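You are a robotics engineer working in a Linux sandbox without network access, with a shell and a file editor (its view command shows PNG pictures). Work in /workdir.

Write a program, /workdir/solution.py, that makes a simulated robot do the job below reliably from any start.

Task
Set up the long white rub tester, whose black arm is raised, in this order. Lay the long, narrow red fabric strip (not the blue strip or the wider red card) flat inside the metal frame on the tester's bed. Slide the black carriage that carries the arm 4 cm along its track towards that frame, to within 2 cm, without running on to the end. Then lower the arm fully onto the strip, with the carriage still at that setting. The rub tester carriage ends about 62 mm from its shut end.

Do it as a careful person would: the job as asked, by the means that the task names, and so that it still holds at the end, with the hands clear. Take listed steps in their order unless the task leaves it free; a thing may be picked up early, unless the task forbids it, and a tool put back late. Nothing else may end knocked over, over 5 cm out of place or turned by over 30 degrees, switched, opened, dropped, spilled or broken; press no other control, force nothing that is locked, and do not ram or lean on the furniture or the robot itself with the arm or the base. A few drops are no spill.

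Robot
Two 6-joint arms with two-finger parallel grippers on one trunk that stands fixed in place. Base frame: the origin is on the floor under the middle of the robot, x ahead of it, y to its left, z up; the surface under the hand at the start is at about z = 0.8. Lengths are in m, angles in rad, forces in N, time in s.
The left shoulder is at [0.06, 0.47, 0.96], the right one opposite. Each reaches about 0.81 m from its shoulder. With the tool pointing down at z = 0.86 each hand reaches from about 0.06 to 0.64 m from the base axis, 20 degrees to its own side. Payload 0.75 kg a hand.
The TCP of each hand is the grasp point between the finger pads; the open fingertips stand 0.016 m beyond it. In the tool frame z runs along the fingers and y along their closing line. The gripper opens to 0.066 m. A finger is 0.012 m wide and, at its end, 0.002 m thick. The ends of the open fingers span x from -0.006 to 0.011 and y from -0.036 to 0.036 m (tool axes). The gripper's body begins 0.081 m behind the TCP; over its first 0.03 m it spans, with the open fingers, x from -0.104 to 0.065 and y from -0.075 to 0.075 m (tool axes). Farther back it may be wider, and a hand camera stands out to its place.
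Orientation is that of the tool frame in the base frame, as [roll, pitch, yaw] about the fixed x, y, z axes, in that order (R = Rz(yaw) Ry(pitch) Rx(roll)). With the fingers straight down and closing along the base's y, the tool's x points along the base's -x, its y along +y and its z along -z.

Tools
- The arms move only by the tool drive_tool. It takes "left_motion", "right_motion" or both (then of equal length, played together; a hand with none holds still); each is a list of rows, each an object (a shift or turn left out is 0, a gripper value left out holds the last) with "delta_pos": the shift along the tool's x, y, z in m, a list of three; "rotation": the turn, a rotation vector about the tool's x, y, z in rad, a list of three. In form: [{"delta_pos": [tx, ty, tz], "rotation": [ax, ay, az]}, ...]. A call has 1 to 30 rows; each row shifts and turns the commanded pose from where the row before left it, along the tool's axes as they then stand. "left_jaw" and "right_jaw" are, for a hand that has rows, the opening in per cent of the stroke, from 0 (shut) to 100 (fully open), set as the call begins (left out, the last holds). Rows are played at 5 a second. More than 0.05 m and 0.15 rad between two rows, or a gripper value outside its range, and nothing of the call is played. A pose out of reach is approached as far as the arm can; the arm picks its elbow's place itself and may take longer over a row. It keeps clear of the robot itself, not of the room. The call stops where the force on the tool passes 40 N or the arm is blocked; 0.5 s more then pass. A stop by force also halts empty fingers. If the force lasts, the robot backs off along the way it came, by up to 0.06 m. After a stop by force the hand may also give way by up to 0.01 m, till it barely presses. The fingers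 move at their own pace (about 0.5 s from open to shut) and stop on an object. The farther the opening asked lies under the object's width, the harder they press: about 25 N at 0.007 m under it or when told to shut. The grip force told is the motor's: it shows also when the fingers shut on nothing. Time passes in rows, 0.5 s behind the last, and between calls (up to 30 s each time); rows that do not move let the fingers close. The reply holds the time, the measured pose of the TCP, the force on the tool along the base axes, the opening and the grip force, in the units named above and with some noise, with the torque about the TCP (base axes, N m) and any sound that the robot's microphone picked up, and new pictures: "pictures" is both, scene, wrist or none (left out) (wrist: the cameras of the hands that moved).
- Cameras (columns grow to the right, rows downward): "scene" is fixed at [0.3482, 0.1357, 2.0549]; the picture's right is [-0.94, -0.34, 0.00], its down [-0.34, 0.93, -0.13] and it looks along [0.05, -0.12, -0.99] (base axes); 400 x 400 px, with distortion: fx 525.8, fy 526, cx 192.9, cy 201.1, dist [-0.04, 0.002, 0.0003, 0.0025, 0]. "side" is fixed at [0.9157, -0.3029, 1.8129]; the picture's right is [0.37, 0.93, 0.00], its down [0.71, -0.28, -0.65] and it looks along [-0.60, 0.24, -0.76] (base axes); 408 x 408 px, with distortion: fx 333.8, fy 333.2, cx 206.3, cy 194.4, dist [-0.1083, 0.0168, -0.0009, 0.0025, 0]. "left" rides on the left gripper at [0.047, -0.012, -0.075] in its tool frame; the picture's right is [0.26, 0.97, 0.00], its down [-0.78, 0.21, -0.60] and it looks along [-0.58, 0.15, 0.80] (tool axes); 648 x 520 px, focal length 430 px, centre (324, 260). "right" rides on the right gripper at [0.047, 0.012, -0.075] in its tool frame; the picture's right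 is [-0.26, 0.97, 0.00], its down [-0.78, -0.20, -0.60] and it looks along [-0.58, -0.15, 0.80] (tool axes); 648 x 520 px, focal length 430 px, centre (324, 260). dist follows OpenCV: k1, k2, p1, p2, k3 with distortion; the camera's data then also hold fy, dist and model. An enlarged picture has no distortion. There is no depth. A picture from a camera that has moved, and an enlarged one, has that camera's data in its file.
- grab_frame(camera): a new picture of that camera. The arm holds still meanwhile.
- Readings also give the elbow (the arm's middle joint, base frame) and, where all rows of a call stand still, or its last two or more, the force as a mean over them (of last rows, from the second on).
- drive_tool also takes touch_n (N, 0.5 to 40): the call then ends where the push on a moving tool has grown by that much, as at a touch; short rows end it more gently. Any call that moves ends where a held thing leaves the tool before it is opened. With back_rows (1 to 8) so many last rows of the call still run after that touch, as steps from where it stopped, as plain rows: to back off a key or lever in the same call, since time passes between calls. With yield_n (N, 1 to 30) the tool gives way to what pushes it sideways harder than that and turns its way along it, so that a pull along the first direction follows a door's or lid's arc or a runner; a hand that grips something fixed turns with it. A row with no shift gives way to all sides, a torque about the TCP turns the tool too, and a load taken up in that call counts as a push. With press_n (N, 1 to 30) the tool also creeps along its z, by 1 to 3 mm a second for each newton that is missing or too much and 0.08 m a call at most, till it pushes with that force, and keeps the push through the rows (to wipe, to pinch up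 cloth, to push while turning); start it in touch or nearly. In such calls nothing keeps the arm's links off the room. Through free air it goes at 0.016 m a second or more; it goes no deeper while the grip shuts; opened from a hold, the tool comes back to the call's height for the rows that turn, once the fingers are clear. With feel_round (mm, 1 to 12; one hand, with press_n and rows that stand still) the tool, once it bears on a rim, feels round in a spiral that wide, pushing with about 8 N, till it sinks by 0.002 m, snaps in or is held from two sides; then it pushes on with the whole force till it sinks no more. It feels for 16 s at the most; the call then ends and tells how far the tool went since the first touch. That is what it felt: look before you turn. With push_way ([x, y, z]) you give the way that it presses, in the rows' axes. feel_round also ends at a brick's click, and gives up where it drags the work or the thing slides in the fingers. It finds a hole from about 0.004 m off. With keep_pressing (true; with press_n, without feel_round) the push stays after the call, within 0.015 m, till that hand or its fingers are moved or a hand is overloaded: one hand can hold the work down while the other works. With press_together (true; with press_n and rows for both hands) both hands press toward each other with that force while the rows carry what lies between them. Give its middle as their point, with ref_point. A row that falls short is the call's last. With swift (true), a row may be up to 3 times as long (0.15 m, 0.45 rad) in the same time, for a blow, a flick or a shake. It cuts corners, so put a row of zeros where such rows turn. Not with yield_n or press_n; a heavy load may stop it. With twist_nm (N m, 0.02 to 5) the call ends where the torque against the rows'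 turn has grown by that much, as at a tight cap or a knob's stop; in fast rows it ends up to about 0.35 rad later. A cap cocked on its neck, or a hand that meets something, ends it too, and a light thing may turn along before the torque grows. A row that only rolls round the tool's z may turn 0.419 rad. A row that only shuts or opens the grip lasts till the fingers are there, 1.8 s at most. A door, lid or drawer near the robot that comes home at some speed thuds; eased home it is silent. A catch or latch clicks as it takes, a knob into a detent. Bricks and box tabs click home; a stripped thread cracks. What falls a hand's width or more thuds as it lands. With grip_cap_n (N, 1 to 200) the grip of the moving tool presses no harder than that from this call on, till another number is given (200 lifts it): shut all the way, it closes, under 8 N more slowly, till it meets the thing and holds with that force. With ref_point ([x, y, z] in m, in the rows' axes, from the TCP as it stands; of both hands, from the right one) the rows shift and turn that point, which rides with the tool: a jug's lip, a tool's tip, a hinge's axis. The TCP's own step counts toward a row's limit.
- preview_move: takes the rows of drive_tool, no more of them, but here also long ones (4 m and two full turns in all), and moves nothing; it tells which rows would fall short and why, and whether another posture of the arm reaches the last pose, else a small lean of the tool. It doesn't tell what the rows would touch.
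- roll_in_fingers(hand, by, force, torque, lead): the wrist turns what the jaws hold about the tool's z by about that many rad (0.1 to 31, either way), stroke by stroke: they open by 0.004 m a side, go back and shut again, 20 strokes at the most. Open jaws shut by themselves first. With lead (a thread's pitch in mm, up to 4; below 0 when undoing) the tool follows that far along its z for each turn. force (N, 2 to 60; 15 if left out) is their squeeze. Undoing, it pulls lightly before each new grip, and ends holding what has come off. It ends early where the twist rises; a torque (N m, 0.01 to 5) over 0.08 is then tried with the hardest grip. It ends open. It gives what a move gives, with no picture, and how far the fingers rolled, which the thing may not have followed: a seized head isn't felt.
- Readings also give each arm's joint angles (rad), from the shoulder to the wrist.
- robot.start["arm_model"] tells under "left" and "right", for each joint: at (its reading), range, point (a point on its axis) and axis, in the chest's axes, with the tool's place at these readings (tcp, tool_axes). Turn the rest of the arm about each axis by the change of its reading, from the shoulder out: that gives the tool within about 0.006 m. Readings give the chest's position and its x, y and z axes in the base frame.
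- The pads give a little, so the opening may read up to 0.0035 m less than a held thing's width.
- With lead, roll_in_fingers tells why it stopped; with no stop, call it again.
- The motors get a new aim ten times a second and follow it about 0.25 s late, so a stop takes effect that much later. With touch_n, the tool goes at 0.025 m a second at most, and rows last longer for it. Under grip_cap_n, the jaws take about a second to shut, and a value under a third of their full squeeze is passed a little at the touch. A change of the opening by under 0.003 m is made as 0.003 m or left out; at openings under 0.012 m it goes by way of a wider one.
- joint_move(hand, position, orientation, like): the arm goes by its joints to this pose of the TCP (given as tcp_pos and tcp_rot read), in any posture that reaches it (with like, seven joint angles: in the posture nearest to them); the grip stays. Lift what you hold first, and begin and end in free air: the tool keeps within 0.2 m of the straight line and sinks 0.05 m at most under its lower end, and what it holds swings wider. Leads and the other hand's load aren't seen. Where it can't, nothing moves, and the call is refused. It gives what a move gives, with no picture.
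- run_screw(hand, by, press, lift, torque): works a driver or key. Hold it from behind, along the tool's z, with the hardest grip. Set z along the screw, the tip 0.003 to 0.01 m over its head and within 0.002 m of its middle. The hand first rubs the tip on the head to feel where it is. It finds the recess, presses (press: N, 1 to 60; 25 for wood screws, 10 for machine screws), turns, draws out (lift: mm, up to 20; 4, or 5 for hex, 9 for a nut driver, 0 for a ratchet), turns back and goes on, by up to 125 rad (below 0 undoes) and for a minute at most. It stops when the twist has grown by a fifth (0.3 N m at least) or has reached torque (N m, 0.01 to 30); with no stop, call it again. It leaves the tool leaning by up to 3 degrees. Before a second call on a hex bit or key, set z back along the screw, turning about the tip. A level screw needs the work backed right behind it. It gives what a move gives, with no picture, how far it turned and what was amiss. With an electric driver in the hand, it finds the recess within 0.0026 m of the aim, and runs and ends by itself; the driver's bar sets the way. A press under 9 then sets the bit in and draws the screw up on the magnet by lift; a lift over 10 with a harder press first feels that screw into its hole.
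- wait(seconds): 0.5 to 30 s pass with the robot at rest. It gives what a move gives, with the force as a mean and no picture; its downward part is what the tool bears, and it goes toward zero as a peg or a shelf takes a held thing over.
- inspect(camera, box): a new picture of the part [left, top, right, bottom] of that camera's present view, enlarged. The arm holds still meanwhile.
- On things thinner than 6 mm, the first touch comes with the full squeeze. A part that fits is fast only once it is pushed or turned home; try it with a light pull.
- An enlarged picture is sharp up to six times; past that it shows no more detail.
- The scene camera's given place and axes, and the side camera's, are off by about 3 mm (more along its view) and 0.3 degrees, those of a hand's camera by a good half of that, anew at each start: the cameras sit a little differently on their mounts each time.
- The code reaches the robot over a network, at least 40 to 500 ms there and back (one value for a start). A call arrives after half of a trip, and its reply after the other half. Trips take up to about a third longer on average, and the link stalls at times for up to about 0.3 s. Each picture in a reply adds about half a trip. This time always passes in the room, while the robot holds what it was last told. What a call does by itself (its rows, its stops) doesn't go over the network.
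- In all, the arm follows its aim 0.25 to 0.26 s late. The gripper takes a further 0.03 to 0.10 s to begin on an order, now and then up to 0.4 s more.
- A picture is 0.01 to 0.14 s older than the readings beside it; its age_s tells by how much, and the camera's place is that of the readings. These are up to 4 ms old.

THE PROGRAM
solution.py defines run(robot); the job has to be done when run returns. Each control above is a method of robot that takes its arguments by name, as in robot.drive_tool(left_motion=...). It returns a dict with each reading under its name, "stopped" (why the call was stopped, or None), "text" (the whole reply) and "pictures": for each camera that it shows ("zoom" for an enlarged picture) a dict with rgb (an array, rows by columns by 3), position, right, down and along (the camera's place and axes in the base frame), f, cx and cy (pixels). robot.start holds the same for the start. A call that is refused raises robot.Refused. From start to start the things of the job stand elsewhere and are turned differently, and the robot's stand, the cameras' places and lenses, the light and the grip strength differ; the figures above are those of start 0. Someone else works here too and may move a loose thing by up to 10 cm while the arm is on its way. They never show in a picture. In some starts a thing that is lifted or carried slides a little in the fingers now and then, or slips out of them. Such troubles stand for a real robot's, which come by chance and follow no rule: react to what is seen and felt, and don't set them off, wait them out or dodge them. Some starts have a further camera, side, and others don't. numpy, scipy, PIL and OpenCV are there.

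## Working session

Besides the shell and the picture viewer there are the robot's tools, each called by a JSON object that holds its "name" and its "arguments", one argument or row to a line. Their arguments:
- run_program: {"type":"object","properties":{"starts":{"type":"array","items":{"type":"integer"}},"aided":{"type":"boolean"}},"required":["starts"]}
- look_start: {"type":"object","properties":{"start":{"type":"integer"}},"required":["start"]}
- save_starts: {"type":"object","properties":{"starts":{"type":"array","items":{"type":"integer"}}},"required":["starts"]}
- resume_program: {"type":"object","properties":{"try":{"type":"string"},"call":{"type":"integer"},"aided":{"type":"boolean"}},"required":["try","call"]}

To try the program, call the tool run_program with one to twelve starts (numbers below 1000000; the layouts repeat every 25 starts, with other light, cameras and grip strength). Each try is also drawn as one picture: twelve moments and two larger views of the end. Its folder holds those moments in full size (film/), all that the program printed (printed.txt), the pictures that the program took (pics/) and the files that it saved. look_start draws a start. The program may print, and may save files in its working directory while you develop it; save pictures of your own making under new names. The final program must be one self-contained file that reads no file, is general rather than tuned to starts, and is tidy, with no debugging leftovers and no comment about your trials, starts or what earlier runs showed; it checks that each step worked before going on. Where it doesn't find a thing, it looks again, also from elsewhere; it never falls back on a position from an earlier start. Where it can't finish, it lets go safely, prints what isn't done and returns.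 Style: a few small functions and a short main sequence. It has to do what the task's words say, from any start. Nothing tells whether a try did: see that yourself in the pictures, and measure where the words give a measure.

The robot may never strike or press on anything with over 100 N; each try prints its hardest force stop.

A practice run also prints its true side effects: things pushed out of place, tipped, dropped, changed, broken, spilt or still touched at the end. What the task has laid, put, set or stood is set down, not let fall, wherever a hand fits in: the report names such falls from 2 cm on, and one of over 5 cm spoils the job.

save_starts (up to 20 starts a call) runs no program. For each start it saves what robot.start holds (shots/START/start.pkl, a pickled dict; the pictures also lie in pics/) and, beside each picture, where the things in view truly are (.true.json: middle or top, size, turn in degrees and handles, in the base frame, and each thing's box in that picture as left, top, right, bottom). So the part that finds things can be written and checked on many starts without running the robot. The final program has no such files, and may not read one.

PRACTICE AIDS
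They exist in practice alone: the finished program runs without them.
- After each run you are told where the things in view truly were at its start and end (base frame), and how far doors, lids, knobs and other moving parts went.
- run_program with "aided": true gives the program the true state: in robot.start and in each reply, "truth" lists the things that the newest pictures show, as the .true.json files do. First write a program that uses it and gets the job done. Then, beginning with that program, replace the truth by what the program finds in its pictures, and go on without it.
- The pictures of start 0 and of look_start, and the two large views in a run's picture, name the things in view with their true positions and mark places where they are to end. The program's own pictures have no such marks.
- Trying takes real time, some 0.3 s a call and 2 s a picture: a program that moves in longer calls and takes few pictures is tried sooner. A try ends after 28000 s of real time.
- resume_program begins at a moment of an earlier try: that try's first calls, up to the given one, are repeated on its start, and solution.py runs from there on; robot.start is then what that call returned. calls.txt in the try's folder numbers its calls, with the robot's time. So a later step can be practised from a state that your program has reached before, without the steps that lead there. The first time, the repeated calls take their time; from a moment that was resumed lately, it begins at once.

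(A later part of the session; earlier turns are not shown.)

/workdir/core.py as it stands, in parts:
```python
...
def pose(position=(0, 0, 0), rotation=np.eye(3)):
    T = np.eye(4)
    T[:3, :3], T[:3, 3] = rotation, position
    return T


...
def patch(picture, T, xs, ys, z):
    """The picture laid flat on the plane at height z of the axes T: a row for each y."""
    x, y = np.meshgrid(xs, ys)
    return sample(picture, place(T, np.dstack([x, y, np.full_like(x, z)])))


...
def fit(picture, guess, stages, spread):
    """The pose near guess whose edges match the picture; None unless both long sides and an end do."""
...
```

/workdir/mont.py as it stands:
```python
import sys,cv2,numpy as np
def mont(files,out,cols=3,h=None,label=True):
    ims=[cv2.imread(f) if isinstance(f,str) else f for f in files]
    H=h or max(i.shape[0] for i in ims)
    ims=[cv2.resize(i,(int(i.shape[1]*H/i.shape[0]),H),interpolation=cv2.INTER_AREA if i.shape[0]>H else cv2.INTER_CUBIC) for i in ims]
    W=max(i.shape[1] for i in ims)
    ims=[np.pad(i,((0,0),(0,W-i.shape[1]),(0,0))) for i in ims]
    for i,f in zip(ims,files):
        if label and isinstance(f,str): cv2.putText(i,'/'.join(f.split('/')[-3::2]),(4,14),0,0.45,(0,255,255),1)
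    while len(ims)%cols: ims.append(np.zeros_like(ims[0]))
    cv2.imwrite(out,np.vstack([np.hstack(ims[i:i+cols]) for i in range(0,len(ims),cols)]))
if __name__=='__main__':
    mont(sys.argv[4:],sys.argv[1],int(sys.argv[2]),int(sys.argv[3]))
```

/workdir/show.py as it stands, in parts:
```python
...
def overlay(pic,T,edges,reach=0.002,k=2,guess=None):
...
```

{"name": "run_program", "arguments": {
  "starts": [25,26,27,28,29,30,31,32,33,34,35,36]
}}

```text
start 25: the program ran to its end; ended at 272 s after 197 calls; force stops 0; side effects: none; picture: runs/022_start25/film.png
truly, at the start (base frame, m): rub specimen middle [0.39, -0.074, 0.803], turned 0.0 degrees; rub tester bed top [0.55, -0.135, 0.862], turned -90.0 degrees; rub tester carriage middle [0.558, 0.271, 0.878], slid to 0.0216 (shut 0.0, open 0.102); rub tester arm middle [0.55, 0.132, 1.066], turned to 49.2 degrees (shut -1.0, open 50.0); rub specimen middle [0.37, 0.238, 0.803], turned 90.0 degrees
truly, at the end (base frame, m): rub specimen middle [0.551, -0.135, 0.865], turned 90.0 degrees; rub tester bed top [0.55, -0.135, 0.862], turned -90.0 degrees; rub tester carriage middle [0.558, 0.23, 0.878], slid to 0.0627 (shut 0.0, open 0.102); rub tester arm middle [0.55, 0.016, 0.904], turned to -0.1 degrees (shut -1.0, open 50.0); rub specimen middle [0.37, 0.238, 0.803], turned 90.0 degrees
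truly, parts that move: rub tester carriage slides from 0 (shut) to 102 (open) mm: 21.6 at the start, 21.6 to 64 on the way, 62.7 at the end; rub tester arm turns from -1 (shut) to 50 (open) degrees: 49.2 at the start, -0.1 to 49.2 on the way, -0.1 at the end; eyelet press ram slides from 0 (shut) to 42 (open) mm: -0 at the start, -0 to -0 on the way, -0 at the end; rub tester crank turns from 0 (shut) to 360 (open) degrees: 55.1 at the start, 55.1 to 105.8 on the way, 104.4 at the end; needle detector sense dial turns from 0 (shut) to 60 (open) degrees: 0 at the start, 0 to 0 on the way, 0 at the end; rub tester counter zero button slides from 0 (shut) to 3 (open) mm: -0 at the start, -0 to -0 on the way, -0 at the end; needle detector power switch turns from -7 (shut) to 7 (open) degrees: -7 at the start, -7 to -7 on the way, -7 at the end; plating gauge power switch turns from -7 (shut) to 7 (open) degrees: -7 at the start, -7 to -7 on the way, -7 at the end
Beginning lay_strip again: the red strip is not to be seen
Beginning lay_strip again: the red strip is not to be seen
Beginning lay_strip again: the red strip is not to be seen
Beginning lay_strip again: the red strip is not to be seen
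Beginning lay_strip again: the red strip is not to be seen
Beginning lay_strip again: the red strip is not to be seen
Beginning lay_strip again: the red strip is not to be seen
Beginning lay_strip again: the red strip is not to be seen
Beginning lay_strip again: the hand's camera does not find it where it was
Beginning lay_strip again: the strip may be resting on the frame's rim
Done. The carriage stands at 62 mm.

start 26: the program ran to its end; ended at 170 s after 99 calls; force stops 0; side effects: none; picture: runs/022_start26/film.png
truly, at the start (base frame, m): rub specimen middle [0.352, -0.139, 0.803], turned -79.0 degrees; rub tester bed top [0.55, -0.135, 0.862], turned -90.0 degrees; rub tester carriage middle [0.558, 0.271, 0.878], slid to 0.0216 (shut 0.0, open 0.102); rub tester arm middle [0.55, 0.132, 1.066], turned to 49.2 degrees (shut -1.0, open 50.0)
truly, at the end (base frame, m): rub specimen middle [0.55, -0.134, 0.865], turned -90.0 degrees; rub tester bed top [0.55, -0.135, 0.862], turned -90.0 degrees; rub tester carriage middle [0.558, 0.226, 0.878], slid to 0.0664 (shut 0.0, open 0.102); rub tester arm middle [0.55, 0.013, 0.904], turned to -0.1 degrees (shut -1.0, open 50.0)
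truly, parts that move: rub tester carriage slides from 0 (shut) to 102 (open) mm: 21.6 at the start, 21.6 to 72.9 on the way, 66.4 at the end; rub tester arm turns from -1 (shut) to 50 (open) degrees: 49.2 at the start, -0.1 to 49.2 on the way, -0.1 at the end; eyelet press ram slides from 0 (shut) to 42 (open) mm: -0 at the start, -0 to -0 on the way, -0 at the end; rub tester crank turns from 0 (shut) to 360 (open) degrees: 55.1 at the start, 55.1 to 116.5 on the way, 108.8 at the end; needle detector sense dial turns from 0 (shut) to 60 (open) degrees: 0 at the start, 0 to 0 on the way, 0 at the end; rub tester counter zero button slides from 0 (shut) to 3 (open) mm: -0 at the start, -0 to -0 on the way, -0 at the end; colour meter read button slides from 0 (shut) to 3 (open) mm: -0 at the start, -0 to -0 on the way, -0 at the end; colour meter power switch turns from -7 (shut) to 7 (open) degrees: -7 at the start, -7 to -7 on the way, -7 at the end
Done. The carriage stands at 65 mm.

start 27: the program ran to its end; ended at 156 s after 100 calls; force stops 0; side effects: none; picture: runs/022_start27/film.png
truly, at the start (base frame, m): rub specimen middle [0.377, -0.124, 0.803], turned 62.0 degrees; rub tester bed top [0.55, -0.135, 0.862], turned -90.0 degrees; rub tester carriage middle [0.558, 0.271, 0.878], slid to 0.0216 (shut 0.0, open 0.102); rub tester arm middle [0.55, 0.132, 1.066], turned to 49.2 degrees (shut -1.0, open 50.0)
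truly, at the end (base frame, m): rub specimen middle [0.549, -0.135, 0.865], turned 90.0 degrees; rub tester bed top [0.55, -0.135, 0.862], turned -90.0 degrees; rub tester carriage middle [0.558, 0.228, 0.878], slid to 0.0645 (shut 0.0, open 0.102); rub tester arm middle [0.55, 0.014, 0.904], turned to -0.1 degrees (shut -1.0, open 50.0)
truly, parts that move: rub tester carriage slides from 0 (shut) to 102 (open) mm: 21.6 at the start, 21.6 to 64.9 on the way, 64.5 at the end; rub tester arm turns from -1 (shut) to 50 (open) degrees: 49.2 at the start, -0.1 to 49.4 on the way, -0.1 at the end; eyelet press ram slides from 0 (shut) to 42 (open) mm: -0 at the start, -0 to -0 on the way, -0 at the end; rub tester crank turns from 0 (shut) to 360 (open) degrees: 55.1 at the start, 55.1 to 106.7 on the way, 106.7 at the end; needle detector sense dial turns from 0 (shut) to 60 (open) degrees: 0 at the start, 0 to 0 on the way, 0 at the end; rub tester counter zero button slides from 0 (shut) to 3 (open) mm: -0 at the start, -0 to -0 on the way, -0 at the end; colour meter read button slides from 0 (shut) to 3 (open) mm: -0 at the start, -0 to -0 on the way, -0 at the end; colour meter power switch turns from -7 (shut) to 7 (open) degrees: -7 at the start, -7 to -7 on the way, -7 at the end
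Done. The carriage stands at 65 mm.

start 28: the program ran to its end; ended at 185 s after 97 calls; force stops 0; side effects: none; picture: runs/022_start28/film.png
truly, at the start (base frame, m): rub specimen middle [0.378, -0.199, 0.803], turned -165.0 degrees; rub tester bed top [0.55, -0.135, 0.862], turned -90.0 degrees; rub tester carriage middle [0.558, 0.271, 0.878], slid to 0.0216 (shut 0.0, open 0.102); rub tester arm middle [0.55, 0.132, 1.066], turned to 49.2 degrees (shut -1.0, open 50.0)
truly, at the end (base frame, m): rub specimen middle [0.55, -0.135, 0.865], turned -90.0 degrees; rub tester bed top [0.55, -0.135, 0.862], turned -90.0 degrees; rub tester carriage middle [0.558, 0.227, 0.878], slid to 0.0658 (shut 0.0, open 0.102); rub tester arm middle [0.55, 0.013, 0.904], turned to -0.1 degrees (shut -1.0, open 50.0)
truly, parts that move: rub tester carriage slides from 0 (shut) to 102 (open) mm: 21.6 at the start, 21.6 to 65.9 on the way, 65.8 at the end; rub tester arm turns from -1 (shut) to 50 (open) degrees: 49.2 at the start, -0.1 to 49.2 on the way, -0.1 at the end; eyelet press ram slides from 0 (shut) to 42 (open) mm: -0 at the start, -0 to -0 on the way, -0 at the end; rub tester crank turns from 0 (shut) to 360 (open) degrees: 55.1 at the start, 55.1 to 108.1 on the way, 108.1 at the end; needle detector sense dial turns from 0 (shut) to 60 (open) degrees: 0 at the start, 0 to 0 on the way, 0 at the end; rub tester counter zero button slides from 0 (shut) to 3 (open) mm: -0 at the start, -0 to -0 on the way, -0 at the end; colour meter read button slides from 0 (shut) to 3 (open) mm: -0 at the start, -0 to -0 on the way, -0 at the end; colour meter power switch turns from -7 (shut) to 7 (open) degrees: -7 at the start, -7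 to -7 on the way, -7 at the end
Done. The carriage stands at 66 mm.

start 29: the program ran to its end; ended at 368 s after 216 calls; force stops 15, the hardest at 40 N; side effects: strip was dropped, not set down; picture: runs/022_start29/film.png
truly, at the start (base frame, m): rub specimen middle [0.402, -0.171, 0.803], turned 65.0 degrees; rub tester bed top [0.55, -0.135, 0.862], turned -90.0 degrees; rub tester carriage middle [0.558, 0.271, 0.878], slid to 0.0216 (shut 0.0, open 0.102); rub tester arm middle [0.55, 0.132, 1.066], turned to 49.2 degrees (shut -1.0, open 50.0)
truly, at the end (base frame, m): rub specimen middle [0.466, -0.151, 0.803], turned 80.0 degrees; rub tester bed top [0.55, -0.135, 0.862], turned -90.0 degrees; rub tester carriage middle [0.558, 0.271, 0.878], slid to 0.0216 (shut 0.0, open 0.102); rub tester arm middle [0.55, 0.132, 1.066], turned to 49.2 degrees (shut -1.0, open 50.0)
truly, parts that move: rub tester carriage slides from 0 (shut) to 102 (open) mm: 21.6 at the start, 21.6 to 21.6 on the way, 21.6 at the end; rub tester arm turns from -1 (shut) to 50 (open) degrees: 49.2 at the start, 49.2 to 49.2 on the way, 49.2 at the end; eyelet press ram slides from 0 (shut) to 42 (open) mm: -0 at the start, -0 to -0 on the way, -0 at the end; rub tester crank turns from 0 (shut) to 360 (open) degrees: 55.1 at the start, 55.1 to 55.1 on the way, 55.1 at the end; needle detector sense dial turns from 0 (shut) to 60 (open) degrees: 0 at the start, 0 to 0 on the way, 0 at the end; rub tester counter zero button slides from 0 (shut) to 3 (open) mm: -0 at the start, -0 to -0 on the way, -0 at the end
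red one
Beginning lay_strip again: stopped in row 4 (right hand): the force on the tool passed its limit at 40 N (the readings are from after the stop); the commanded pose is now the measured one
Beginning lay_strip again: stopped in row 4 (right hand): the force on the tool passed its limit at 40 N (the readings are from after the stop); the commanded pose is now the measured one
Beginning lay_strip again: stopped in row 4 (right hand): the force on the tool passed its limit at 40 N (the readings are from after the stop); the commanded pose is now the measured one
Beginning lay_strip again: stopped in row 2 (right hand): the force on the tool passed its limit at 40 N (the readings are from after the stop); the commanded pose is now the measured one
Beginning lay_strip again: stopped in row 4 (right hand): the force on the tool passed its limit at 40 N (the readings are from after the stop); the commanded pose is now the measured one
Beginning lay_strip again: stopped in row 4 (right hand): the force on the tool passed its limit at 40 N (the readings are from after the stop); the commanded pose is now the measured one
Beginning lay_strip again: stopped in row 4 (right hand): the force on the tool passed its limit at 40 N (the readings are from after the stop); the commanded pose is now the measured one
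Beginning lay_strip again: stopped in row 4 (right hand): the force on the tool passed its limit at 40 N (the readings are from after the stop); the commanded pose is now the measured one
Beginning lay_strip again: stopped in row 4 (right hand): the force on the tool passed its limit at 40 N (the readings are from after the stop); the commanded pose is now the measured one
Beginning lay_strip again: stopped in row 4 (right hand): the force on the tool passed its limit at 40 N (the readings are from after the stop); the commanded pose is now the measured one
Beginning lay_strip again: stopped in row 4 (right hand): the force on the tool passed its limit at 40 N (the readings are from after the stop); the commanded pose is now the measured one
Beginning lay_strip again: stopped in row 4 (right hand): the force on the tool passed its limit at 40 N (the readings are from after the stop); the commanded pose is now the measured one
Not done: lay the strip in the frame, slide the carriage, lower the arm (stopped in row 4 (right hand): the force on the tool passed its limit at 40 N (the readings are from after the stop); the commanded pose is now the measured one).

start 30: the program ran to its end; ended at 159 s after 103 calls; force stops 0; side effects: none; picture: runs/022_start30/film.png
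truly, at the start (base frame, m): rub specimen middle [0.335, -0.147, 0.803], turned 76.0 degrees; rub tester bed top [0.55, -0.135, 0.862], turned -90.0 degrees; rub tester carriage middle [0.558, 0.271, 0.878], slid to 0.0216 (shut 0.0, open 0.102); rub tester arm middle [0.55, 0.132, 1.066], turned to 49.2 degrees (shut -1.0, open 50.0)
truly, at the end (base frame, m): rub specimen middle [0.551, -0.134, 0.865], turned 90.0 degrees; rub tester bed top [0.55, -0.135, 0.862], turned -90.0 degrees; rub tester carriage middle [0.558, 0.23, 0.878], slid to 0.0629 (shut 0.0, open 0.102); rub tester arm middle [0.55, 0.016, 0.904], turned to -0.1 degrees (shut -1.0, open 50.0)
truly, parts that move: rub tester carriage slides from 0 (shut) to 102 (open) mm: 21.6 at the start, 21.6 to 63 on the way, 62.9 at the end; rub tester arm turns from -1 (shut) to 50 (open) degrees: 49.2 at the start, -0.1 to 49.2 on the way, -0.1 at the end; eyelet press ram slides from 0 (shut) to 42 (open) mm: -0 at the start, -0 to -0 on the way, -0 at the end; rub tester crank turns from 0 (shut) to 360 (open) degrees: 55.1 at the start, 55.1 to 104.6 on the way, 104.6 at the end; needle detector sense dial turns from 0 (shut) to 60 (open) degrees: 0 at the start, 0 to 0 on the way, 0 at the end; rub tester counter zero button slides from 0 (shut) to 3 (open) mm: -0 at the start, -0 to -0 on the way, -0 at the end; needle detector power switch turns from -7 (shut) to 7 (open) degrees: -7 at the start, -7 to -7 on the way, -7 at the end; plating gauge power switch turns from -7 (shut) to 7 (open) degrees: -7 at the start, -7 to -7 on the way, -7 at the end
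Beginning lay_strip again: the hand's camera does not find it where it was
Done. The carriage stands at 63 mm.

start 31: the program ran to its end; ended at 315 s after 194 calls; force stops 0; side effects: none; picture: runs/022_start31/film.png
truly, at the start (base frame, m): rub specimen middle [0.363, -0.157, 0.803], turned 79.0 degrees; rub tester bed top [0.55, -0.135, 0.862], turned -90.0 degrees; rub tester carriage middle [0.558, 0.271, 0.878], slid to 0.0216 (shut 0.0, open 0.102); rub tester arm middle [0.55, 0.132, 1.066], turned to 49.2 degrees (shut -1.0, open 50.0)
truly, at the end (base frame, m): rub specimen middle [0.549, -0.134, 0.865], turned 90.0 degrees; rub tester bed top [0.55, -0.135, 0.862], turned -90.0 degrees; rub tester carriage middle [0.558, 0.226, 0.878], slid to 0.0664 (shut 0.0, open 0.102); rub tester arm middle [0.55, 0.013, 0.904], turned to -0.1 degrees (shut -1.0, open 50.0)
truly, parts that move: rub tester carriage slides from 0 (shut) to 102 (open) mm: 21.6 at the start, 21.6 to 66.5 on the way, 66.4 at the end; rub tester arm turns from -1 (shut) to 50 (open) degrees: 49.2 at the start, -0.1 to 49.4 on the way, -0.1 at the end; eyelet press ram slides from 0 (shut) to 42 (open) mm: -0 at the start, -0 to -0 on the way, -0 at the end; rub tester crank turns from 0 (shut) to 360 (open) degrees: 55.1 at the start, 55.1 to 108.8 on the way, 108.8 at the end; needle detector sense dial turns from 0 (shut) to 60 (open) degrees: 0 at the start, 0 to 0 on the way, 0 at the end; rub tester counter zero button slides from 0 (shut) to 3 (open) mm: -0 at the start, -0 to -0 on the way, -0 at the end; colour meter read button slides from 0 (shut) to 3 (open) mm: -0 at the start, -0 to -0 on the way, -0 at the end; colour meter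 power switch turns from -7 (shut) to 7 (open) degrees: -7 at the start, -7 to -7 on the way, -7 at the end
Beginning lay_strip again: stopped in row 12 (right hand): the held thing left the tool; the commanded pose is now the measured one
Beginning lay_strip again: the strip may be resting on the frame's rim
Beginning lay_strip again: stopped in row 4 (right hand): the held thing left the tool; the commanded pose is now the measured one
Beginning lay_strip again: stopped in row 4 (right hand): the held thing left the tool; the commanded pose is now the measured one
Done. The carriage stands at 66 mm.

start 32: the program ran to its end; ended at 208 s after 103 calls; force stops 0; side effects: none; picture: runs/022_start32/film.png
truly, at the start (base frame, m): rub specimen middle [0.414, -0.038, 0.803], turned 43.0 degrees; rub tester bed top [0.55, -0.135, 0.862], turned -90.0 degrees; rub tester carriage middle [0.558, 0.271, 0.878], slid to 0.0216 (shut 0.0, open 0.102); rub tester arm middle [0.55, 0.132, 1.066], turned to 49.2 degrees (shut -1.0, open 50.0)
truly, at the end (base frame, m): rub specimen middle [0.55, -0.135, 0.865], turned 90.0 degrees; rub tester bed top [0.55, -0.135, 0.862], turned -90.0 degrees; rub tester carriage middle [0.558, 0.231, 0.878], slid to 0.0619 (shut 0.0, open 0.102); rub tester arm middle [0.55, 0.017, 0.904], turned to -0.1 degrees (shut -1.0, open 50.0)
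truly, parts that move: rub tester carriage slides from 0 (shut) to 102 (open) mm: 21.6 at the start, 21.6 to 64.9 on the way, 61.9 at the end; rub tester arm turns from -1 (shut) to 50 (open) degrees: 49.2 at the start, -0.1 to 49.2 on the way, -0.1 at the end; eyelet press ram slides from 0 (shut) to 42 (open) mm: -0 at the start, -0 to -0 on the way, -0 at the end; rub tester crank turns from 0 (shut) to 360 (open) degrees: 55.1 at the start, 55.1 to 106.6 on the way, 103.6 at the end; needle detector sense dial turns from 0 (shut) to 60 (open) degrees: 0 at the start, 0 to 0 on the way, 0 at the end; rub tester counter zero button slides from 0 (shut) to 3 (open) mm: -0 at the start, -0 to -0 on the way, -0 at the end; inspection bench second door turns from 0 (shut) to 100 (open) degrees: 0 at the start, 0 to 0 on the way, 0 at the end; colour meter read button slides from 0 (shut) to 3 (open) mm: -0 at the start, -0 to -0 on the way, -0 at the end
Done. The carriage stands at 62 mm.

start 33: the program ran to its end; ended at 157 s after 101 calls; force stops 0; side effects: none; picture: runs/022_start33/film.png
truly, at the start (base frame, m): rub specimen middle [0.36, -0.059, 0.803], turned 46.0 degrees; rub tester bed top [0.55, -0.135, 0.862], turned -90.0 degrees; rub tester carriage middle [0.558, 0.271, 0.878], slid to 0.0216 (shut 0.0, open 0.102); rub tester arm middle [0.55, 0.132, 1.066], turned to 49.2 degrees (shut -1.0, open 50.0)
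truly, at the end (base frame, m): rub specimen middle [0.551, -0.135, 0.865], turned 90.0 degrees; rub tester bed top [0.55, -0.135, 0.862], turned -90.0 degrees; rub tester carriage middle [0.558, 0.227, 0.878], slid to 0.0654 (shut 0.0, open 0.102); rub tester arm middle [0.55, 0.014, 0.904], turned to -0.1 degrees (shut -1.0, open 50.0)
truly, parts that move: rub tester carriage slides from 0 (shut) to 102 (open) mm: 21.6 at the start, 21.6 to 65.5 on the way, 65.4 at the end; rub tester arm turns from -1 (shut) to 50 (open) degrees: 49.2 at the start, -0.1 to 49.5 on the way, -0.1 at the end; eyelet press ram slides from 0 (shut) to 42 (open) mm: -0 at the start, -0 to -0 on the way, -0 at the end; rub tester crank turns from 0 (shut) to 360 (open) degrees: 55.1 at the start, 55.1 to 107.5 on the way, 107.5 at the end; needle detector sense dial turns from 0 (shut) to 60 (open) degrees: 0 at the start, 0 to 0 on the way, 0 at the end; rub tester counter zero button slides from 0 (shut) to 3 (open) mm: -0 at the start, -0 to -0 on the way, -0 at the end; needle detector power switch turns from -7 (shut) to 7 (open) degrees: -7 at the start, -7 to -7 on the way, -7 at the end; plating gauge power switch turns from -7 (shut) to 7 (open) degrees: -7 at the start, -7 to -7 on the way, -7 at the end
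Done. The carriage stands at 66 mm.

start 34: the program ran to its end; ended at 215 s after 120 calls; force stops 0; side effects: none; picture: runs/022_start34/film.png
truly, at the start (base frame, m): rub specimen middle [0.416, -0.171, 0.803], turned -47.0 degrees; rub tester bed top [0.55, -0.135, 0.862], turned -90.0 degrees; rub tester carriage middle [0.558, 0.271, 0.878], slid to 0.0216 (shut 0.0, open 0.102); rub tester arm middle [0.55, 0.132, 1.066], turned to 49.2 degrees (shut -1.0, open 50.0)
truly, at the end (base frame, m): rub specimen middle [0.55, -0.135, 0.865], turned 90.0 degrees; rub tester bed top [0.55, -0.135, 0.862], turned -90.0 degrees; rub tester carriage middle [0.558, 0.227, 0.878], slid to 0.065 (shut 0.0, open 0.102); rub tester arm middle [0.55, 0.014, 0.904], turned to -0.1 degrees (shut -1.0, open 50.0)
truly, parts that move: rub tester carriage slides from 0 (shut) to 102 (open) mm: 21.6 at the start, 21.6 to 65.1 on the way, 65 at the end; rub tester arm turns from -1 (shut) to 50 (open) degrees: 49.2 at the start, -0.1 to 49.8 on the way, -0.1 at the end; eyelet press ram slides from 0 (shut) to 42 (open) mm: -0 at the start, -0 to -0 on the way, -0 at the end; rub tester crank turns from 0 (shut) to 360 (open) degrees: 55.1 at the start, 55.1 to 107.8 on the way, 107.1 at the end; needle detector sense dial turns from 0 (shut) to 60 (open) degrees: 0 at the start, 0 to 0 on the way, 0 at the end; rub tester counter zero button slides from 0 (shut) to 3 (open) mm: -0 at the start, -0 to -0 on the way, -0 at the end; needle detector power switch turns from -7 (shut) to 7 (open) degrees: -7 at the start, -7 to -7 on the way, -7 at the end; colour meter read button slides from 0 (shut) to 3 (open) mm: -0 at the start, -0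 to -0 on the way, -0 at the end
Beginning lay_strip again: stopped in row 8 (right hand): the held thing left the tool; the commanded pose is now the measured one
Done. The carriage stands at 65 mm.

start 35: the program ran to its end; ended at 158 s after 102 calls; force stops 0; side effects: none; picture: runs/022_start35/film.png
truly, at the start (base frame, m): rub specimen middle [0.399, -0.148, 0.803], turned 0.0 degrees; rub tester bed top [0.55, -0.135, 0.862], turned -90.0 degrees; rub tester carriage middle [0.558, 0.271, 0.878], slid to 0.0216 (shut 0.0, open 0.102); rub tester arm middle [0.55, 0.132, 1.066], turned to 49.2 degrees (shut -1.0, open 50.0)
truly, at the end (base frame, m): rub specimen middle [0.55, -0.136, 0.865], turned 90.0 degrees; rub tester bed top [0.55, -0.135, 0.862], turned -90.0 degrees; rub tester carriage middle [0.558, 0.229, 0.878], slid to 0.0637 (shut 0.0, open 0.102); rub tester arm middle [0.55, 0.015, 0.904], turned to -0.1 degrees (shut -1.0, open 50.0)
truly, parts that move: rub tester carriage slides from 0 (shut) to 102 (open) mm: 21.6 at the start, 21.6 to 66.4 on the way, 63.7 at the end; rub tester arm turns from -1 (shut) to 50 (open) degrees: 49.2 at the start, -0.1 to 49.8 on the way, -0.1 at the end; eyelet press ram slides from 0 (shut) to 42 (open) mm: -0 at the start, -0 to -0 on the way, -0 at the end; rub tester crank turns from 0 (shut) to 360 (open) degrees: 55.1 at the start, 55.1 to 108.5 on the way, 105.6 at the end; needle detector sense dial turns from 0 (shut) to 60 (open) degrees: 0 at the start, 0 to 0 on the way, 0 at the end; rub tester counter zero button slides from 0 (shut) to 3 (open) mm: -0 at the start, -0 to -0 on the way, -0 at the end; colour meter read button slides from 0 (shut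) to 3 (open) mm: -0 at the start, -0 to -0 on the way, -0 at the end; colour meter power switch turns from -7 (shut) to 7 (open) degrees: -7 at the start, -7 to -7 on the way, -7 at the end
Done. The carriage stands at 64 mm.

start 36: the program ran to its end; ended at 180 s after 101 calls; force stops 0; side effects: none; picture: runs/022_start36/film.png
truly, at the start (base frame, m): rub specimen middle [0.375, -0.093, 0.803], turned 165.0 degrees; rub tester bed top [0.55, -0.135, 0.862], turned -90.0 degrees; rub tester carriage middle [0.558, 0.271, 0.878], slid to 0.0216 (shut 0.0, open 0.102); rub tester arm middle [0.55, 0.132, 1.066], turned to 49.2 degrees (shut -1.0, open 50.0); rub specimen middle [0.37, 0.254, 0.803], turned 90.0 degrees
truly, at the end (base frame, m): rub specimen middle [0.55, -0.136, 0.865], turned -90.0 degrees; rub tester bed top [0.55, -0.135, 0.862], turned -90.0 degrees; rub tester carriage middle [0.558, 0.226, 0.878], slid to 0.0665 (shut 0.0, open 0.102); rub tester arm middle [0.55, 0.012, 0.904], turned to -0.1 degrees (shut -1.0, open 50.0); rub specimen middle [0.37, 0.254, 0.803], turned 90.0 degrees
truly, parts that move: rub tester carriage slides from 0 (shut) to 102 (open) mm: 21.6 at the start, 21.6 to 66.6 on the way, 66.5 at the end; rub tester arm turns from -1 (shut) to 50 (open) degrees: 49.2 at the start, -0.1 to 49.2 on the way, -0.1 at the end; eyelet press ram slides from 0 (shut) to 42 (open) mm: -0 at the start, -0 to -0 on the way, -0 at the end; rub tester crank turns from 0 (shut) to 360 (open) degrees: 55.1 at the start, 55.1 to 108.9 on the way, 108.9 at the end; needle detector sense dial turns from 0 (shut) to 60 (open) degrees: 0 at the start, 0 to 0 on the way, 0 at the end; rub tester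 counter zero button slides from 0 (shut) to 3 (open) mm: -0 at the start, -0 to -0 on the way, -0 at the end; colour meter read button slides from 0 (shut) to 3 (open) mm: -0 at the start, -0 to -0 on the way, -0 at the end; colour meter power switch turns from -7 (shut) to 7 (open) degrees: -7 at the start, -7 to -7 on the way, -7 at the end
Done. The carriage stands at 67 mm.
```

```bash
cd /workdir && sed -n 10,62p runs/022_start29/notes.txt | cut -c1-200; head -30 runs/022_start25/notes.txt | cut -c1-160; cat runs/022_start29/printed.txt | head -5 | cut -c1-200
```

```text
11 r rise 399 t 15.0 [ 552. -143.  985.] miss [  0.1  -1.7 -28.3] [-1.4  2.3 -0. ] F [-1. -1. -8.] w 65.9 
12 r rise 399 t 16.5 [ 552. -143. 1010.] miss [  0.8  -1.2 -22.9] [-1.1  1.9  0.2] F [-8. -4. -7.] w 65.9 
13 r park 404 t 20.6 [ 300. -470. 1158.] miss [ 1.  -0.5 -6.2] [-0.   0.9  0.4] F [ 5.  1. -4.] w 65.9 
   fit find_strip OK 24 at [ 403.1 -176.8  800. ] 65.3 moved [0.1 0.9 0. ] [ 0.   0.  -0.4]
16 r pick_up 489 t 24.8 [ 365. -261.  999.] miss [-1.5 -2.3  3.4] [-0.4 -0.6 -0.2] F [-1. -2.  6.] w 65.9 
17 r close_in 454 t 26.9 [ 365. -261.  907.] miss [2.  1.7 0.5] [-0.1 -0.3  0.2] F [ 1. -0.  7.] w 65.9 
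   fit pick_up OK 21 at [ 406.9 -171.6  800.2] 64.1 moved [3.8 5.2 0.2] [-0.   0.1 -1.2]
19 r close_in 454 t 29.1 [ 392. -200.  862.] miss [-2.3 -2.7 -5.1] [-0.2  0.5 -0.1] F [-10.  -7.   3.] w 65.9 
   fit pick_up OK 16 at [ 405.1 -172.4  800.4] 64.2 moved [-0.8 -1.4  0.1] [ 0.1 -0.2  0.1]
21 r close_in 454 t 31.0 [ 401. -179.  835.] miss [ 3.  -0.4  0.1] [-0.   0.4 -0.1] F [-10.  -8.   4.] w 65.9 
   fit pick_up OK 15 at [ 404.2 -172.6  800.4] 64.2 moved [-0.4 -0.4  0.1] [ 0.2 -0.1 -0. ]
23 r pick_up 493 t 32.7 [ 402. -177.  826.] miss [4.2 3.2 5. ] [ 0.2 -0.8 -0.2] F [2. 1. 6.] w 65.9 
24 r pick_up 494 t 34.2 [ 402. -177.  816.] miss [0.7 1.3 3.5] [ 0.  -0.6 -0.1] F [ 2. -4. 15.] w 65.9 
25 r pick_up 496 t 35.7 [ 397. -176.  812.] miss [3.7 2.9 7. ] [ 0.4 -0.8 -0.2] F [ 1. -2. 12.] w 49.0 
26 r rise 399 t 37.2 [ 397. -176.  837.] miss [ -3.5  -3.6 -15.4] [-1.8  1.2  0. ] F [  3.   4. -10.] w 49.0 
27 r rise 399 t 38.7 [ 397. -176.  860.] miss [ -4.6  -4.4 -18.7] [-2.1  1.7  0. ] F [ -1.  -0. -12.] w 49.0 
   fit held_strip OK 15 at [ 394.2 -179.5  821.8] 64.3 moved [ 1.8 -1.   0.3] [ 0.9 -0.9 -0.2]
29 r rise 399 t 41.4 [ 397. -176.  941.] miss [ -3.   -4.4 -18.5] [-2.1  1.7  0. ] F [  0.   2. -11.] w 49.0 
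30 r lay_down 509 t 43.9 [ 549. -139.  943.] miss [-30.2 -10.6  -3.6] [-0.6  0.4 -4.9] F [ 2.  1. -0.] w 0.0 stopped in row 7 (right hand): the held thing left the tool; the commanded pose is now the 
31 r let_go 410 t 45.6 [ 519. -150.  939.] miss [-0.1  0.  -0.1] [0. 0. 0.] F [1. 1. 1.] w 65.9 
32 r rise 399 t 47.3 [ 519. -150.  982.] miss [ -1.7  -0.2 -17.1] [-0.7  1.7  0. ] F [-0.  1. -7.] w 65.9 
33 r rise 399 t 48.8 [ 519. -150.  999.] miss [ -0.8   0.3 -17.2] [-0.7  1.8  0.2] F [ 5.  3. -6.] w 65.9 
34 r park 404 t 52.8 [ 300. -470. 1158.] miss [-0.8 -0.6 -4.8] [0.9 0.5 0.2] F [ 3.  1. -6.] w 65.9 
   fit find_strip OK 24 at [ 466.6 -157.5  800. ] 79.4 moved [-0.3  0.7  0. ] [ 0.   0.  -0.3]
37 r pick_up 489 t 57.3 [ 450. -248.  999.] miss [-2.3 -2.9  3.4] [-0.  -0.2 -0.3] F [-14.  -6.  -2.] w 65.9 
38 r close_in 454 t 59.4 [ 450. -248.  907.] miss [2.9 3.4 5.6] [ 0.6 -1.  -0.2] F [3. 0. 6.] w 65.9 
   fit pick_up OK 19 at [ 471.1 -151.2  800.1] 78.2 moved [4.5 6.3 0.1] [-0.1  0.1 -1.2]
40 r close_in 454 t 61.9 [ 464. -182.  862.] miss [-2.9 -0.7 -2.4] [0.1 0.2 0.4] F [-12.  -7.   2.] w 65.9 
   fit pick_up OK 15 at [ 468.8 -152.   800.3] 78.2 moved [-1.3 -1.1  0.1] [-0.  0. -0.]
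42 r close_in 454 t 63.7 [ 467. -159.  835.] miss [-3.3 -3.7 12. ] [ 0.6  1.4 -1.4] F [2. 2. 4.] w 64.6 stopped in row 4 (right hand): the force on the tool passed its limit at 40 N (the readings are 
43 r let_go 410 t 65.8 [ 464. -163.  847.] miss [-0.5  0.4  0.1] [ 0.1  0.1 -0.2] F [1. 0. 3.] w 65.4 
44 r rise 399 t 68.7 [ 464. -163.  982.] miss [  1.7  -1.5 -15.5] [-0.9  1.2 -0.1] F [ 1. -0. -9.] w 65.9 
45 r rise 399 t 70.2 [ 464. -163.  997.] miss [  0.2  -2.7 -15.4] [-0.9  1.2 -0.1] F [ 1.  0. -9.] w 65.9 
46 r park 404 t 73.9 [ 300. -470. 1158.] miss [ 2.  -2.2 -5.2] [0.7 0.2 0.2] F [ 2.  0. -7.] w 65.9 
   fit find_strip OK 24 at [ 466.6 -157.5  800. ] 79.4 moved [-0.3  0.7  0. ] [ 0.   0.  -0.3]
49 r pick_up 489 t 78.5 [ 450. -248.  999.] miss [-1.6 -4.4  3.6] [-0.1 -0.8 -0.5] F [-14.  -5.  -3.] w 65.9 
50 r close_in 454 t 80.6 [ 450. -248.  907.] miss [3.6 2.1 6.6] [ 0.6 -0.8  0.4] F [ 3. -0.  7.] w 65.9 
   fit pick_up OK 19 at [ 470.9 -151.2  799.8] 78.3 moved [ 4.3  6.2 -0.2] [-0.1  0.1 -1.2]
52 r close_in 454 t 83.1 [ 463. -182.  862.] miss [-1.4 -0.1 -5.1] [-0.4  0.3 -0.2] F [-14.  -7.   2.] w 65.9 
   fit pick_up OK 15 at [ 468.9 -152.1  800.4] 78.3 moved [-1.  -1.2  0.4] [ 0.1 -0.   0. ]
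54 r close_in 454 t 84.7 [ 467. -159.  835.] miss [-3.1 -3.5 11.5] [ 0.4  1.2 -1.4] F [2. 4. 4.] w 64.2 stopped in row 4 (right hand): the force on the tool passed its limit at 40 N (the readings are 
55 r let_go 410 t 86.0 [ 464. -162.  847.] miss [-0.3 -0.1  0. ] [-0.1 -0.1  0.1] F [-2.  1.  1.] w 64.8 
56 r rise 399 t 89.2 [ 464. -162.  982.] miss [  0.5  -2.6 -16.1] [-1.   1.   0.2] F [-0.  0. -9.] w 65.9 
57 r rise 399 t 90.7 [ 464. -162.  998.] miss [  1.1  -2.8 -15.9] [-1.2  1.1  0.2] F [-0.  0. -8.] w 65.9 
58 r park 404 t 94.3 [ 300. -470. 1158.] miss [-1.4 -1.7 -6.7] [0.4 0.4 0.3] F [ 2. -0. -8.] w 65.9 
   fit find_strip OK 24 at [ 466.6 -157.5  800. ] 79.4 moved [-0.3  0.7  0. ] [ 0.   0.  -0.3]
61 r pick_up 489 t 98.9 [ 450. -248.  999.] miss [-1.4 -5.6  3.2] [-0.1 -0.8 -0.2] F [-14.  -6.  -3.] w 65.9 
62 r close_in 454 t 101.0 [ 450. -248.  907.] miss [4.6 3.3 5.8] [ 0.3 -1.  -0.2] F [1. 0. 6.] w 65.9 
   fit pick_up OK 19 at [ 471.1 -151.1  800. ] 78.3 moved [4.5 6.3 0. ] [-0.1  0.1 -1.2]
64 r close_in 454 t 103.5 [ 464. -182.  862.] miss [-3.4 -1.  -4.8] [-0.4  0.5  0.4] F [-12.  -7.   3.] w 65.9 
   fit pick_up OK 16 at [ 468.9 -152.1  800.6] 78.2 moved [-1.2 -1.3  0.4] [ 0. -0. -0.]
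66 r close_in 454 t 105.2 [ 467. -159.  836.] miss [-2.4 -3.3 12.5] [ 0.5  1.3 -1.4] F [0. 2. 5.] w 64.2 stopped in row 4 (right hand): the force on the tool passed its limit at 40 N (the readings are
67 r let_go 410 t 107.3 [ 465. -162.  848.] miss [-0.8  0.3  0.4] [ 0.1  0.2 -0.1] F [1. 0. 3.] w 65.0 
   fit __init__ OK 24 at [ 548.7 -140.   862. ] 90.2 moved [2.7 2.  0. ] [0.  0.  0.2]
   fit __init__ OK 24 at [ 547.2 -135.7  862. ] 89.7 moved [1.2 6.3 0. ] [ 0.   0.  -0.3]
4 r sight_frame 466 t 5.0 [ 549. -292. 1019.] miss [-0.5 -1.1 -1.5] [-0.4  0.3 -0.2] F [-19.  -3.  -6.] w 66.0 
5 r close_in 454 t 6.6 [ 549. -292.  969.] miss [ 2.5 -0.4  5.3] [-0.2 -0.3 -0. ] F [5. 0. 6.] w 66.0 
   fit sight_frame OK 24 at [ 544.8 -133.5  860.7] 91.1 moved [-3.9  6.5 -1.3] [-0.  -0.3  0.9]
7 r close_in 454 t 9.1 [ 547. -166.  923.] miss [-2.9 -1.8 -7.3] [-0.3  0.4  0.3] F [-21. -11.  -0.] w 66.0 
   fit sight_frame OK 20 at [ 549.2 -138.1  860. ] 91.2 moved [ 2.9 -4.7 -0.8] [-0.5  0.6  0.1]
9 r close_in 454 t 10.7 [ 550. -145.  895.] miss [ 1.7 -0.1  1. ] [-0.2  0.1  0.1] F [-25. -12.  -1.] w 66.0 
   fit sight_frame OK 18 at [ 550.1 -138.4  860.4] 91.1 moved [ 0.4 -0.5  0.1] [-0.2  0.3 -0.1]
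11 r rise 399 t 13.2 [ 551. -142.  985.] miss [  2.1  -1.6 -21.6] [-1.4  1.9 -0.1] F [-11.  -5.  -9.] w 66.0 
12 r rise 399 t 14.5 [ 551. -142. 1004.] miss [  1.4  -1.  -18.9] [-1.2  1.6  0. ] F [-15.  -6. -10.] w 66.0 
13 r park 404 t 18.5 [ 300. -470. 1158.] miss [ 3.   3.6 -5.3] [0.1 1.2 0.1] F [ 3.  1. -6.] w 66.0 
   fit find_strip FAILED 24 at [368. -79. 800.] 180.0 moved [0. 0. 0.] [0. 0. 0.]
17 r overviews 232 t 22.4 [ 401. -295. 1116.] miss [-3.2 -0.8 -1.5] [-0.6  0.  -0.4] F [-13.  -8.  -9.] w 66.0 
19 r let_go 410 t 23.7 [ 401. -295. 1116.] miss [-3.  -0.6 -1.2] [-0.5 -0.  -0.3] F [-12.  -7.  -7.] w 66.0 
20 r park 404 t 27.3 [ 300. -470. 1158.] miss [ 4.6  1.1 -3. ] [0.2 0.3 0.4] F [13.  1.  9.] w 66.0 
   fit find_strip FAILED 24 at [368. -79. 800.] 180.0 moved [0. 0. 0.] [0. 0. 0.]
24 r overviews 232 t 31.3 [ 401. -295. 1116.] miss [-2.6 -2.4 -1.5] [-0.6  0.2 -0.5] F [-15.  -8. -10.] w 66.0 
26 r let_go 410 t 32.6 [ 401. -295. 1116.] miss [-2.3 -2.2 -1.3] [-0.5  0.1 -0.5] F [-13.  -6.  -8.] w 66.0 
27 r park 404 t 36.1 [ 300. -470. 1158.] miss [ 4.4  2.4 -2.4] [-0.   0.2  0.2] F [12.  1.  8.] w 66.0 
   fit find_strip FAILED 24 at [368. -79. 800.] 180.0 moved [0. 0. 0.] [0. 0. 0.]
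31 r overviews 232 t 40.1 [ 401. -295. 1116.] miss [-2.7 -1.6 -0.9] [-0.7  0.2 -0.6] F [-13.  -8.  -9.] w 66.0 
33 r let_go 410 t 41.4 [ 401. -295. 1116.] miss [-2.4 -1.4 -0.6] [-0.6  0.1 -0.6] F [-12.  -7.  -9.] w 66.0 
34 r park 404 t 45.0 [ 300. -470. 1158.] miss [ 4.5  1.6 -2.5] [0.1 0.3 0.1] F [10.  0.  8.] w 66.0 
   fit find_strip FAILED 24 at [368. -79. 800.] 180.0 moved [0. 0. 0.] [0. 0. 0.]
38 r overviews 232 t 48.9 [ 401. -295. 1116.] miss [-0.7 -4.  -1. ] [-0.4 -0.  -0.4] F [-14.  -7. -10.] w 66.0 
40 r let_go 410 t 50.4 [ 401. -295. 1116.] miss [-0.5 -3.8 -0.7] [-0.4 -0.  -0.4] F [-13.  -7.  -9.] w 66.0 
41 r park 404 t 54.0 [ 300. -470. 1158.] miss [ 4.9  0.6 -2.3] [0.2 0.3 0.2] F [12.  0.  9.] w 66.0 
   fit find_strip FAILED 24 at [368. -79. 800.] 180.0 moved [0. 0. 0.] [0. 0. 0.]
45 r overviews 232 t 58.0 [ 401. -295. 1116.] miss [-2.1 -3.6 -2.5] [-0.6  0.2 -0.7] F [-15.  -8.  -9.] w 66.0 
Beginning lay_strip again: stopped in row 7 (right hand): the held thing left the tool; the commanded pose is now the measured one
Beginning lay_strip again: stopped in row 4 (right hand): the force on the tool passed its limit at 40 N (the readings are from after the stop); the commanded pose is now the measured one
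Beginning lay_strip again: stopped in row 4 (right hand): the force on the tool passed its limit at 40 N (the readings are from after the stop); the commanded pose is now the measured one
Beginning lay_strip again: stopped in row 4 (right hand): the force on the tool passed its limit at 40 N (the readings are from after the stop); the commanded pose is now the measured one
Beginning lay_strip again: stopped in row 4 (right hand): the force on the tool passed its limit at 40 N (the readings are from after the stop); the commanded pose is now the measured one
```

View /workdir/runs/022_start29/film.png

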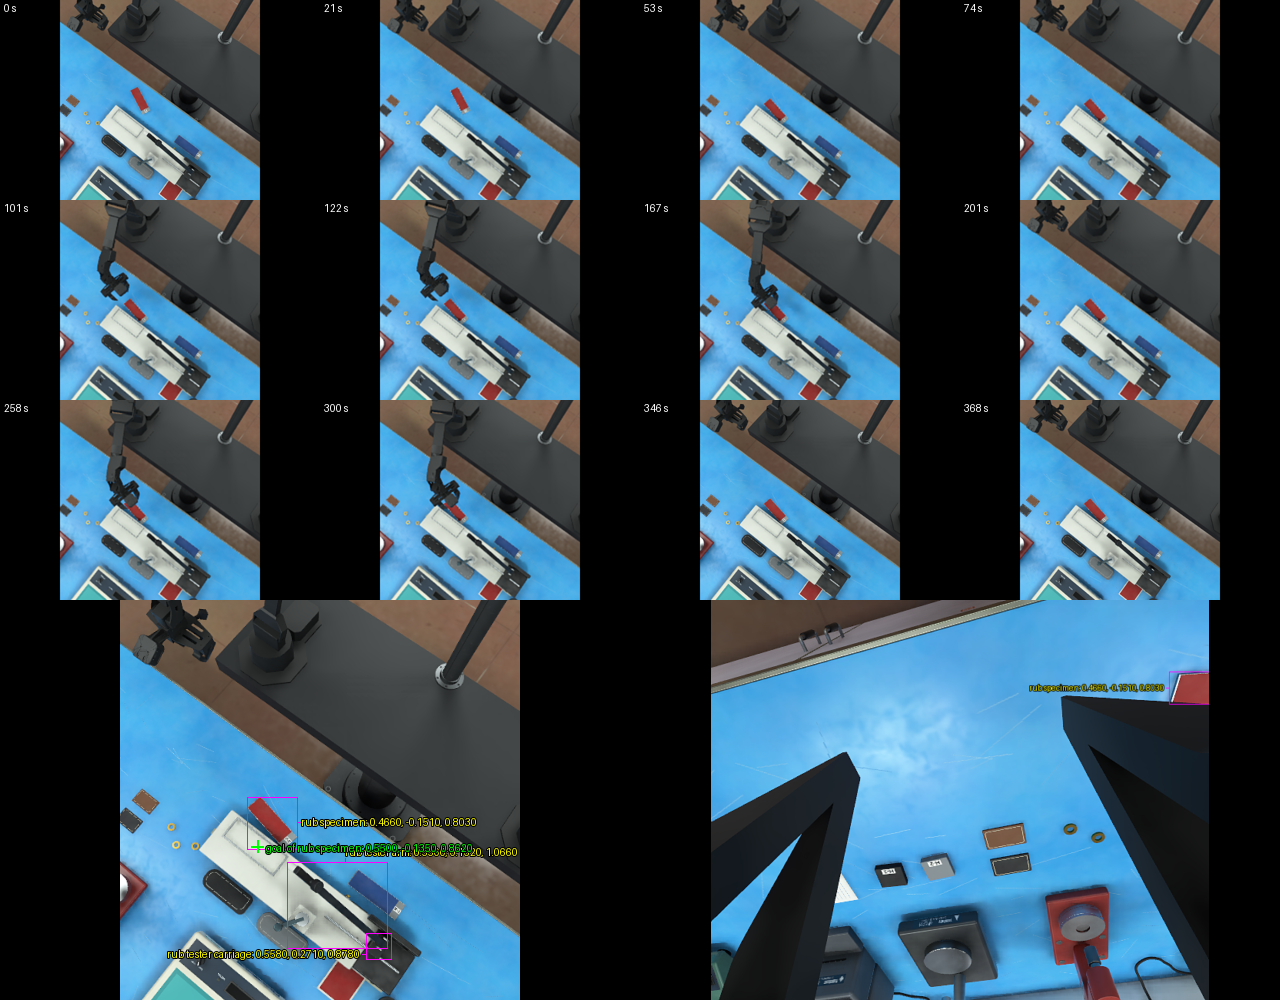

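```bash
cd /workdir && cat > t9.py <<'E'
import pickle,cv2,numpy as np,core as C,sys
from mont import mont
from show import overlay
from scipy.optimize import least_squares as ls
np.set_printoptions(precision=3,suppress=True,linewidth=200)
L=pickle.load(open('runs/022_start25/log.pkl','rb'))
F=[l for l in L if l[0]=='fit']; f=[x for x in F if x[4]=='find_strip'][0]
def spy(fun,x):
    r=ls(fun,x); print(r.x,r.status,r.nfev,r.cost, fun(r.x)[:24]); return r
C.least_squares=spy
print(C.fit(f[1],f[2],C.STRIP_FIT,C.FLAT))
G=[l for l in L if l[0]=='grab_frame']
print([g[1] for g in G[:9]])
p=[g for g in G if g[1]['camera']=='right'][3][2]['pictures']['right']
s=[g for g in G if g[1]['camera']=='side'][0][2]['pictures']['side']
xs, ys = np.arange(0.2, 0.8, .002), np.arange(-0.6, 0.5, .002)
mont([overlay(f[1],f[2],C.CLOTH),p['rgb'][...,::-1].copy(),s['rgb'][...,::-1].copy(),np.uint8(np.nan_to_num(C.patch(p,C.pose(),xs,ys,.806)))[...,::-1].copy()],'v/a.png',2,520)
E
python3 t9.py
```

```text
[ 0.     0.     0.15   0.044 -0.044  0.   ] 2 5 0.15290390239267937 [-0.037 -0.041 -0.045 -0.049 -0.054 -0.058 -0.062 -0.066 -0.177 -0.186 -0.174 -0.183 -0.039 -0.043 -0.027 -0.052 -0.056 -0.06  -0.064 -0.068 -0.174 -0.183 -0.171 -0.181]
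[ 0.     0.     0.184  0.046 -0.046  0.   ] 2 6 0.9611395746345974 [-0.138 -0.128 -0.118 -0.109 -0.099 -0.143 -0.133 -0.123 -0.468 -0.462 -0.455 -0.449 -0.091 -0.135 -0.125 -0.116 -0.106 -0.149 -0.14  -0.13  -0.437 -0.431 -0.474 -0.469]
[ 0.     0.     0.182  0.042 -0.046  0.   ] 2 13 3.36985073391104 [-0.218 -0.219 -0.221 -0.222 -0.223 -0.224 -0.225 -0.226 -0.932 -0.853 -0.853 -0.853 -0.219 -0.22  -0.222 -0.223 -0.224 -0.225 -0.226 -0.227 -0.848 -0.849 -0.85  -0.851]
[ 0.     0.     0.181  0.042 -0.046  0.   ] 2 19 5.488395512075272 [-0.301 -0.302 -0.303 -0.303 -0.304 -0.305 -0.305 -0.306 -1.129 -1.128 -1.128 -1.127 -0.302 -0.303 -0.304 -0.305 -0.305 -0.306 -0.307 -0.307 -1.047 -1.048 -1.049 -1.05 ]
None
[{'camera': 'scene'}, {'camera': 'right'}, {'camera': 'right'}, {'camera': 'right'}, {'camera': 'scene'}, {'camera': 'side'}, {'camera': 'right'}, {'camera': 'scene'}, {'camera': 'side'}]
```

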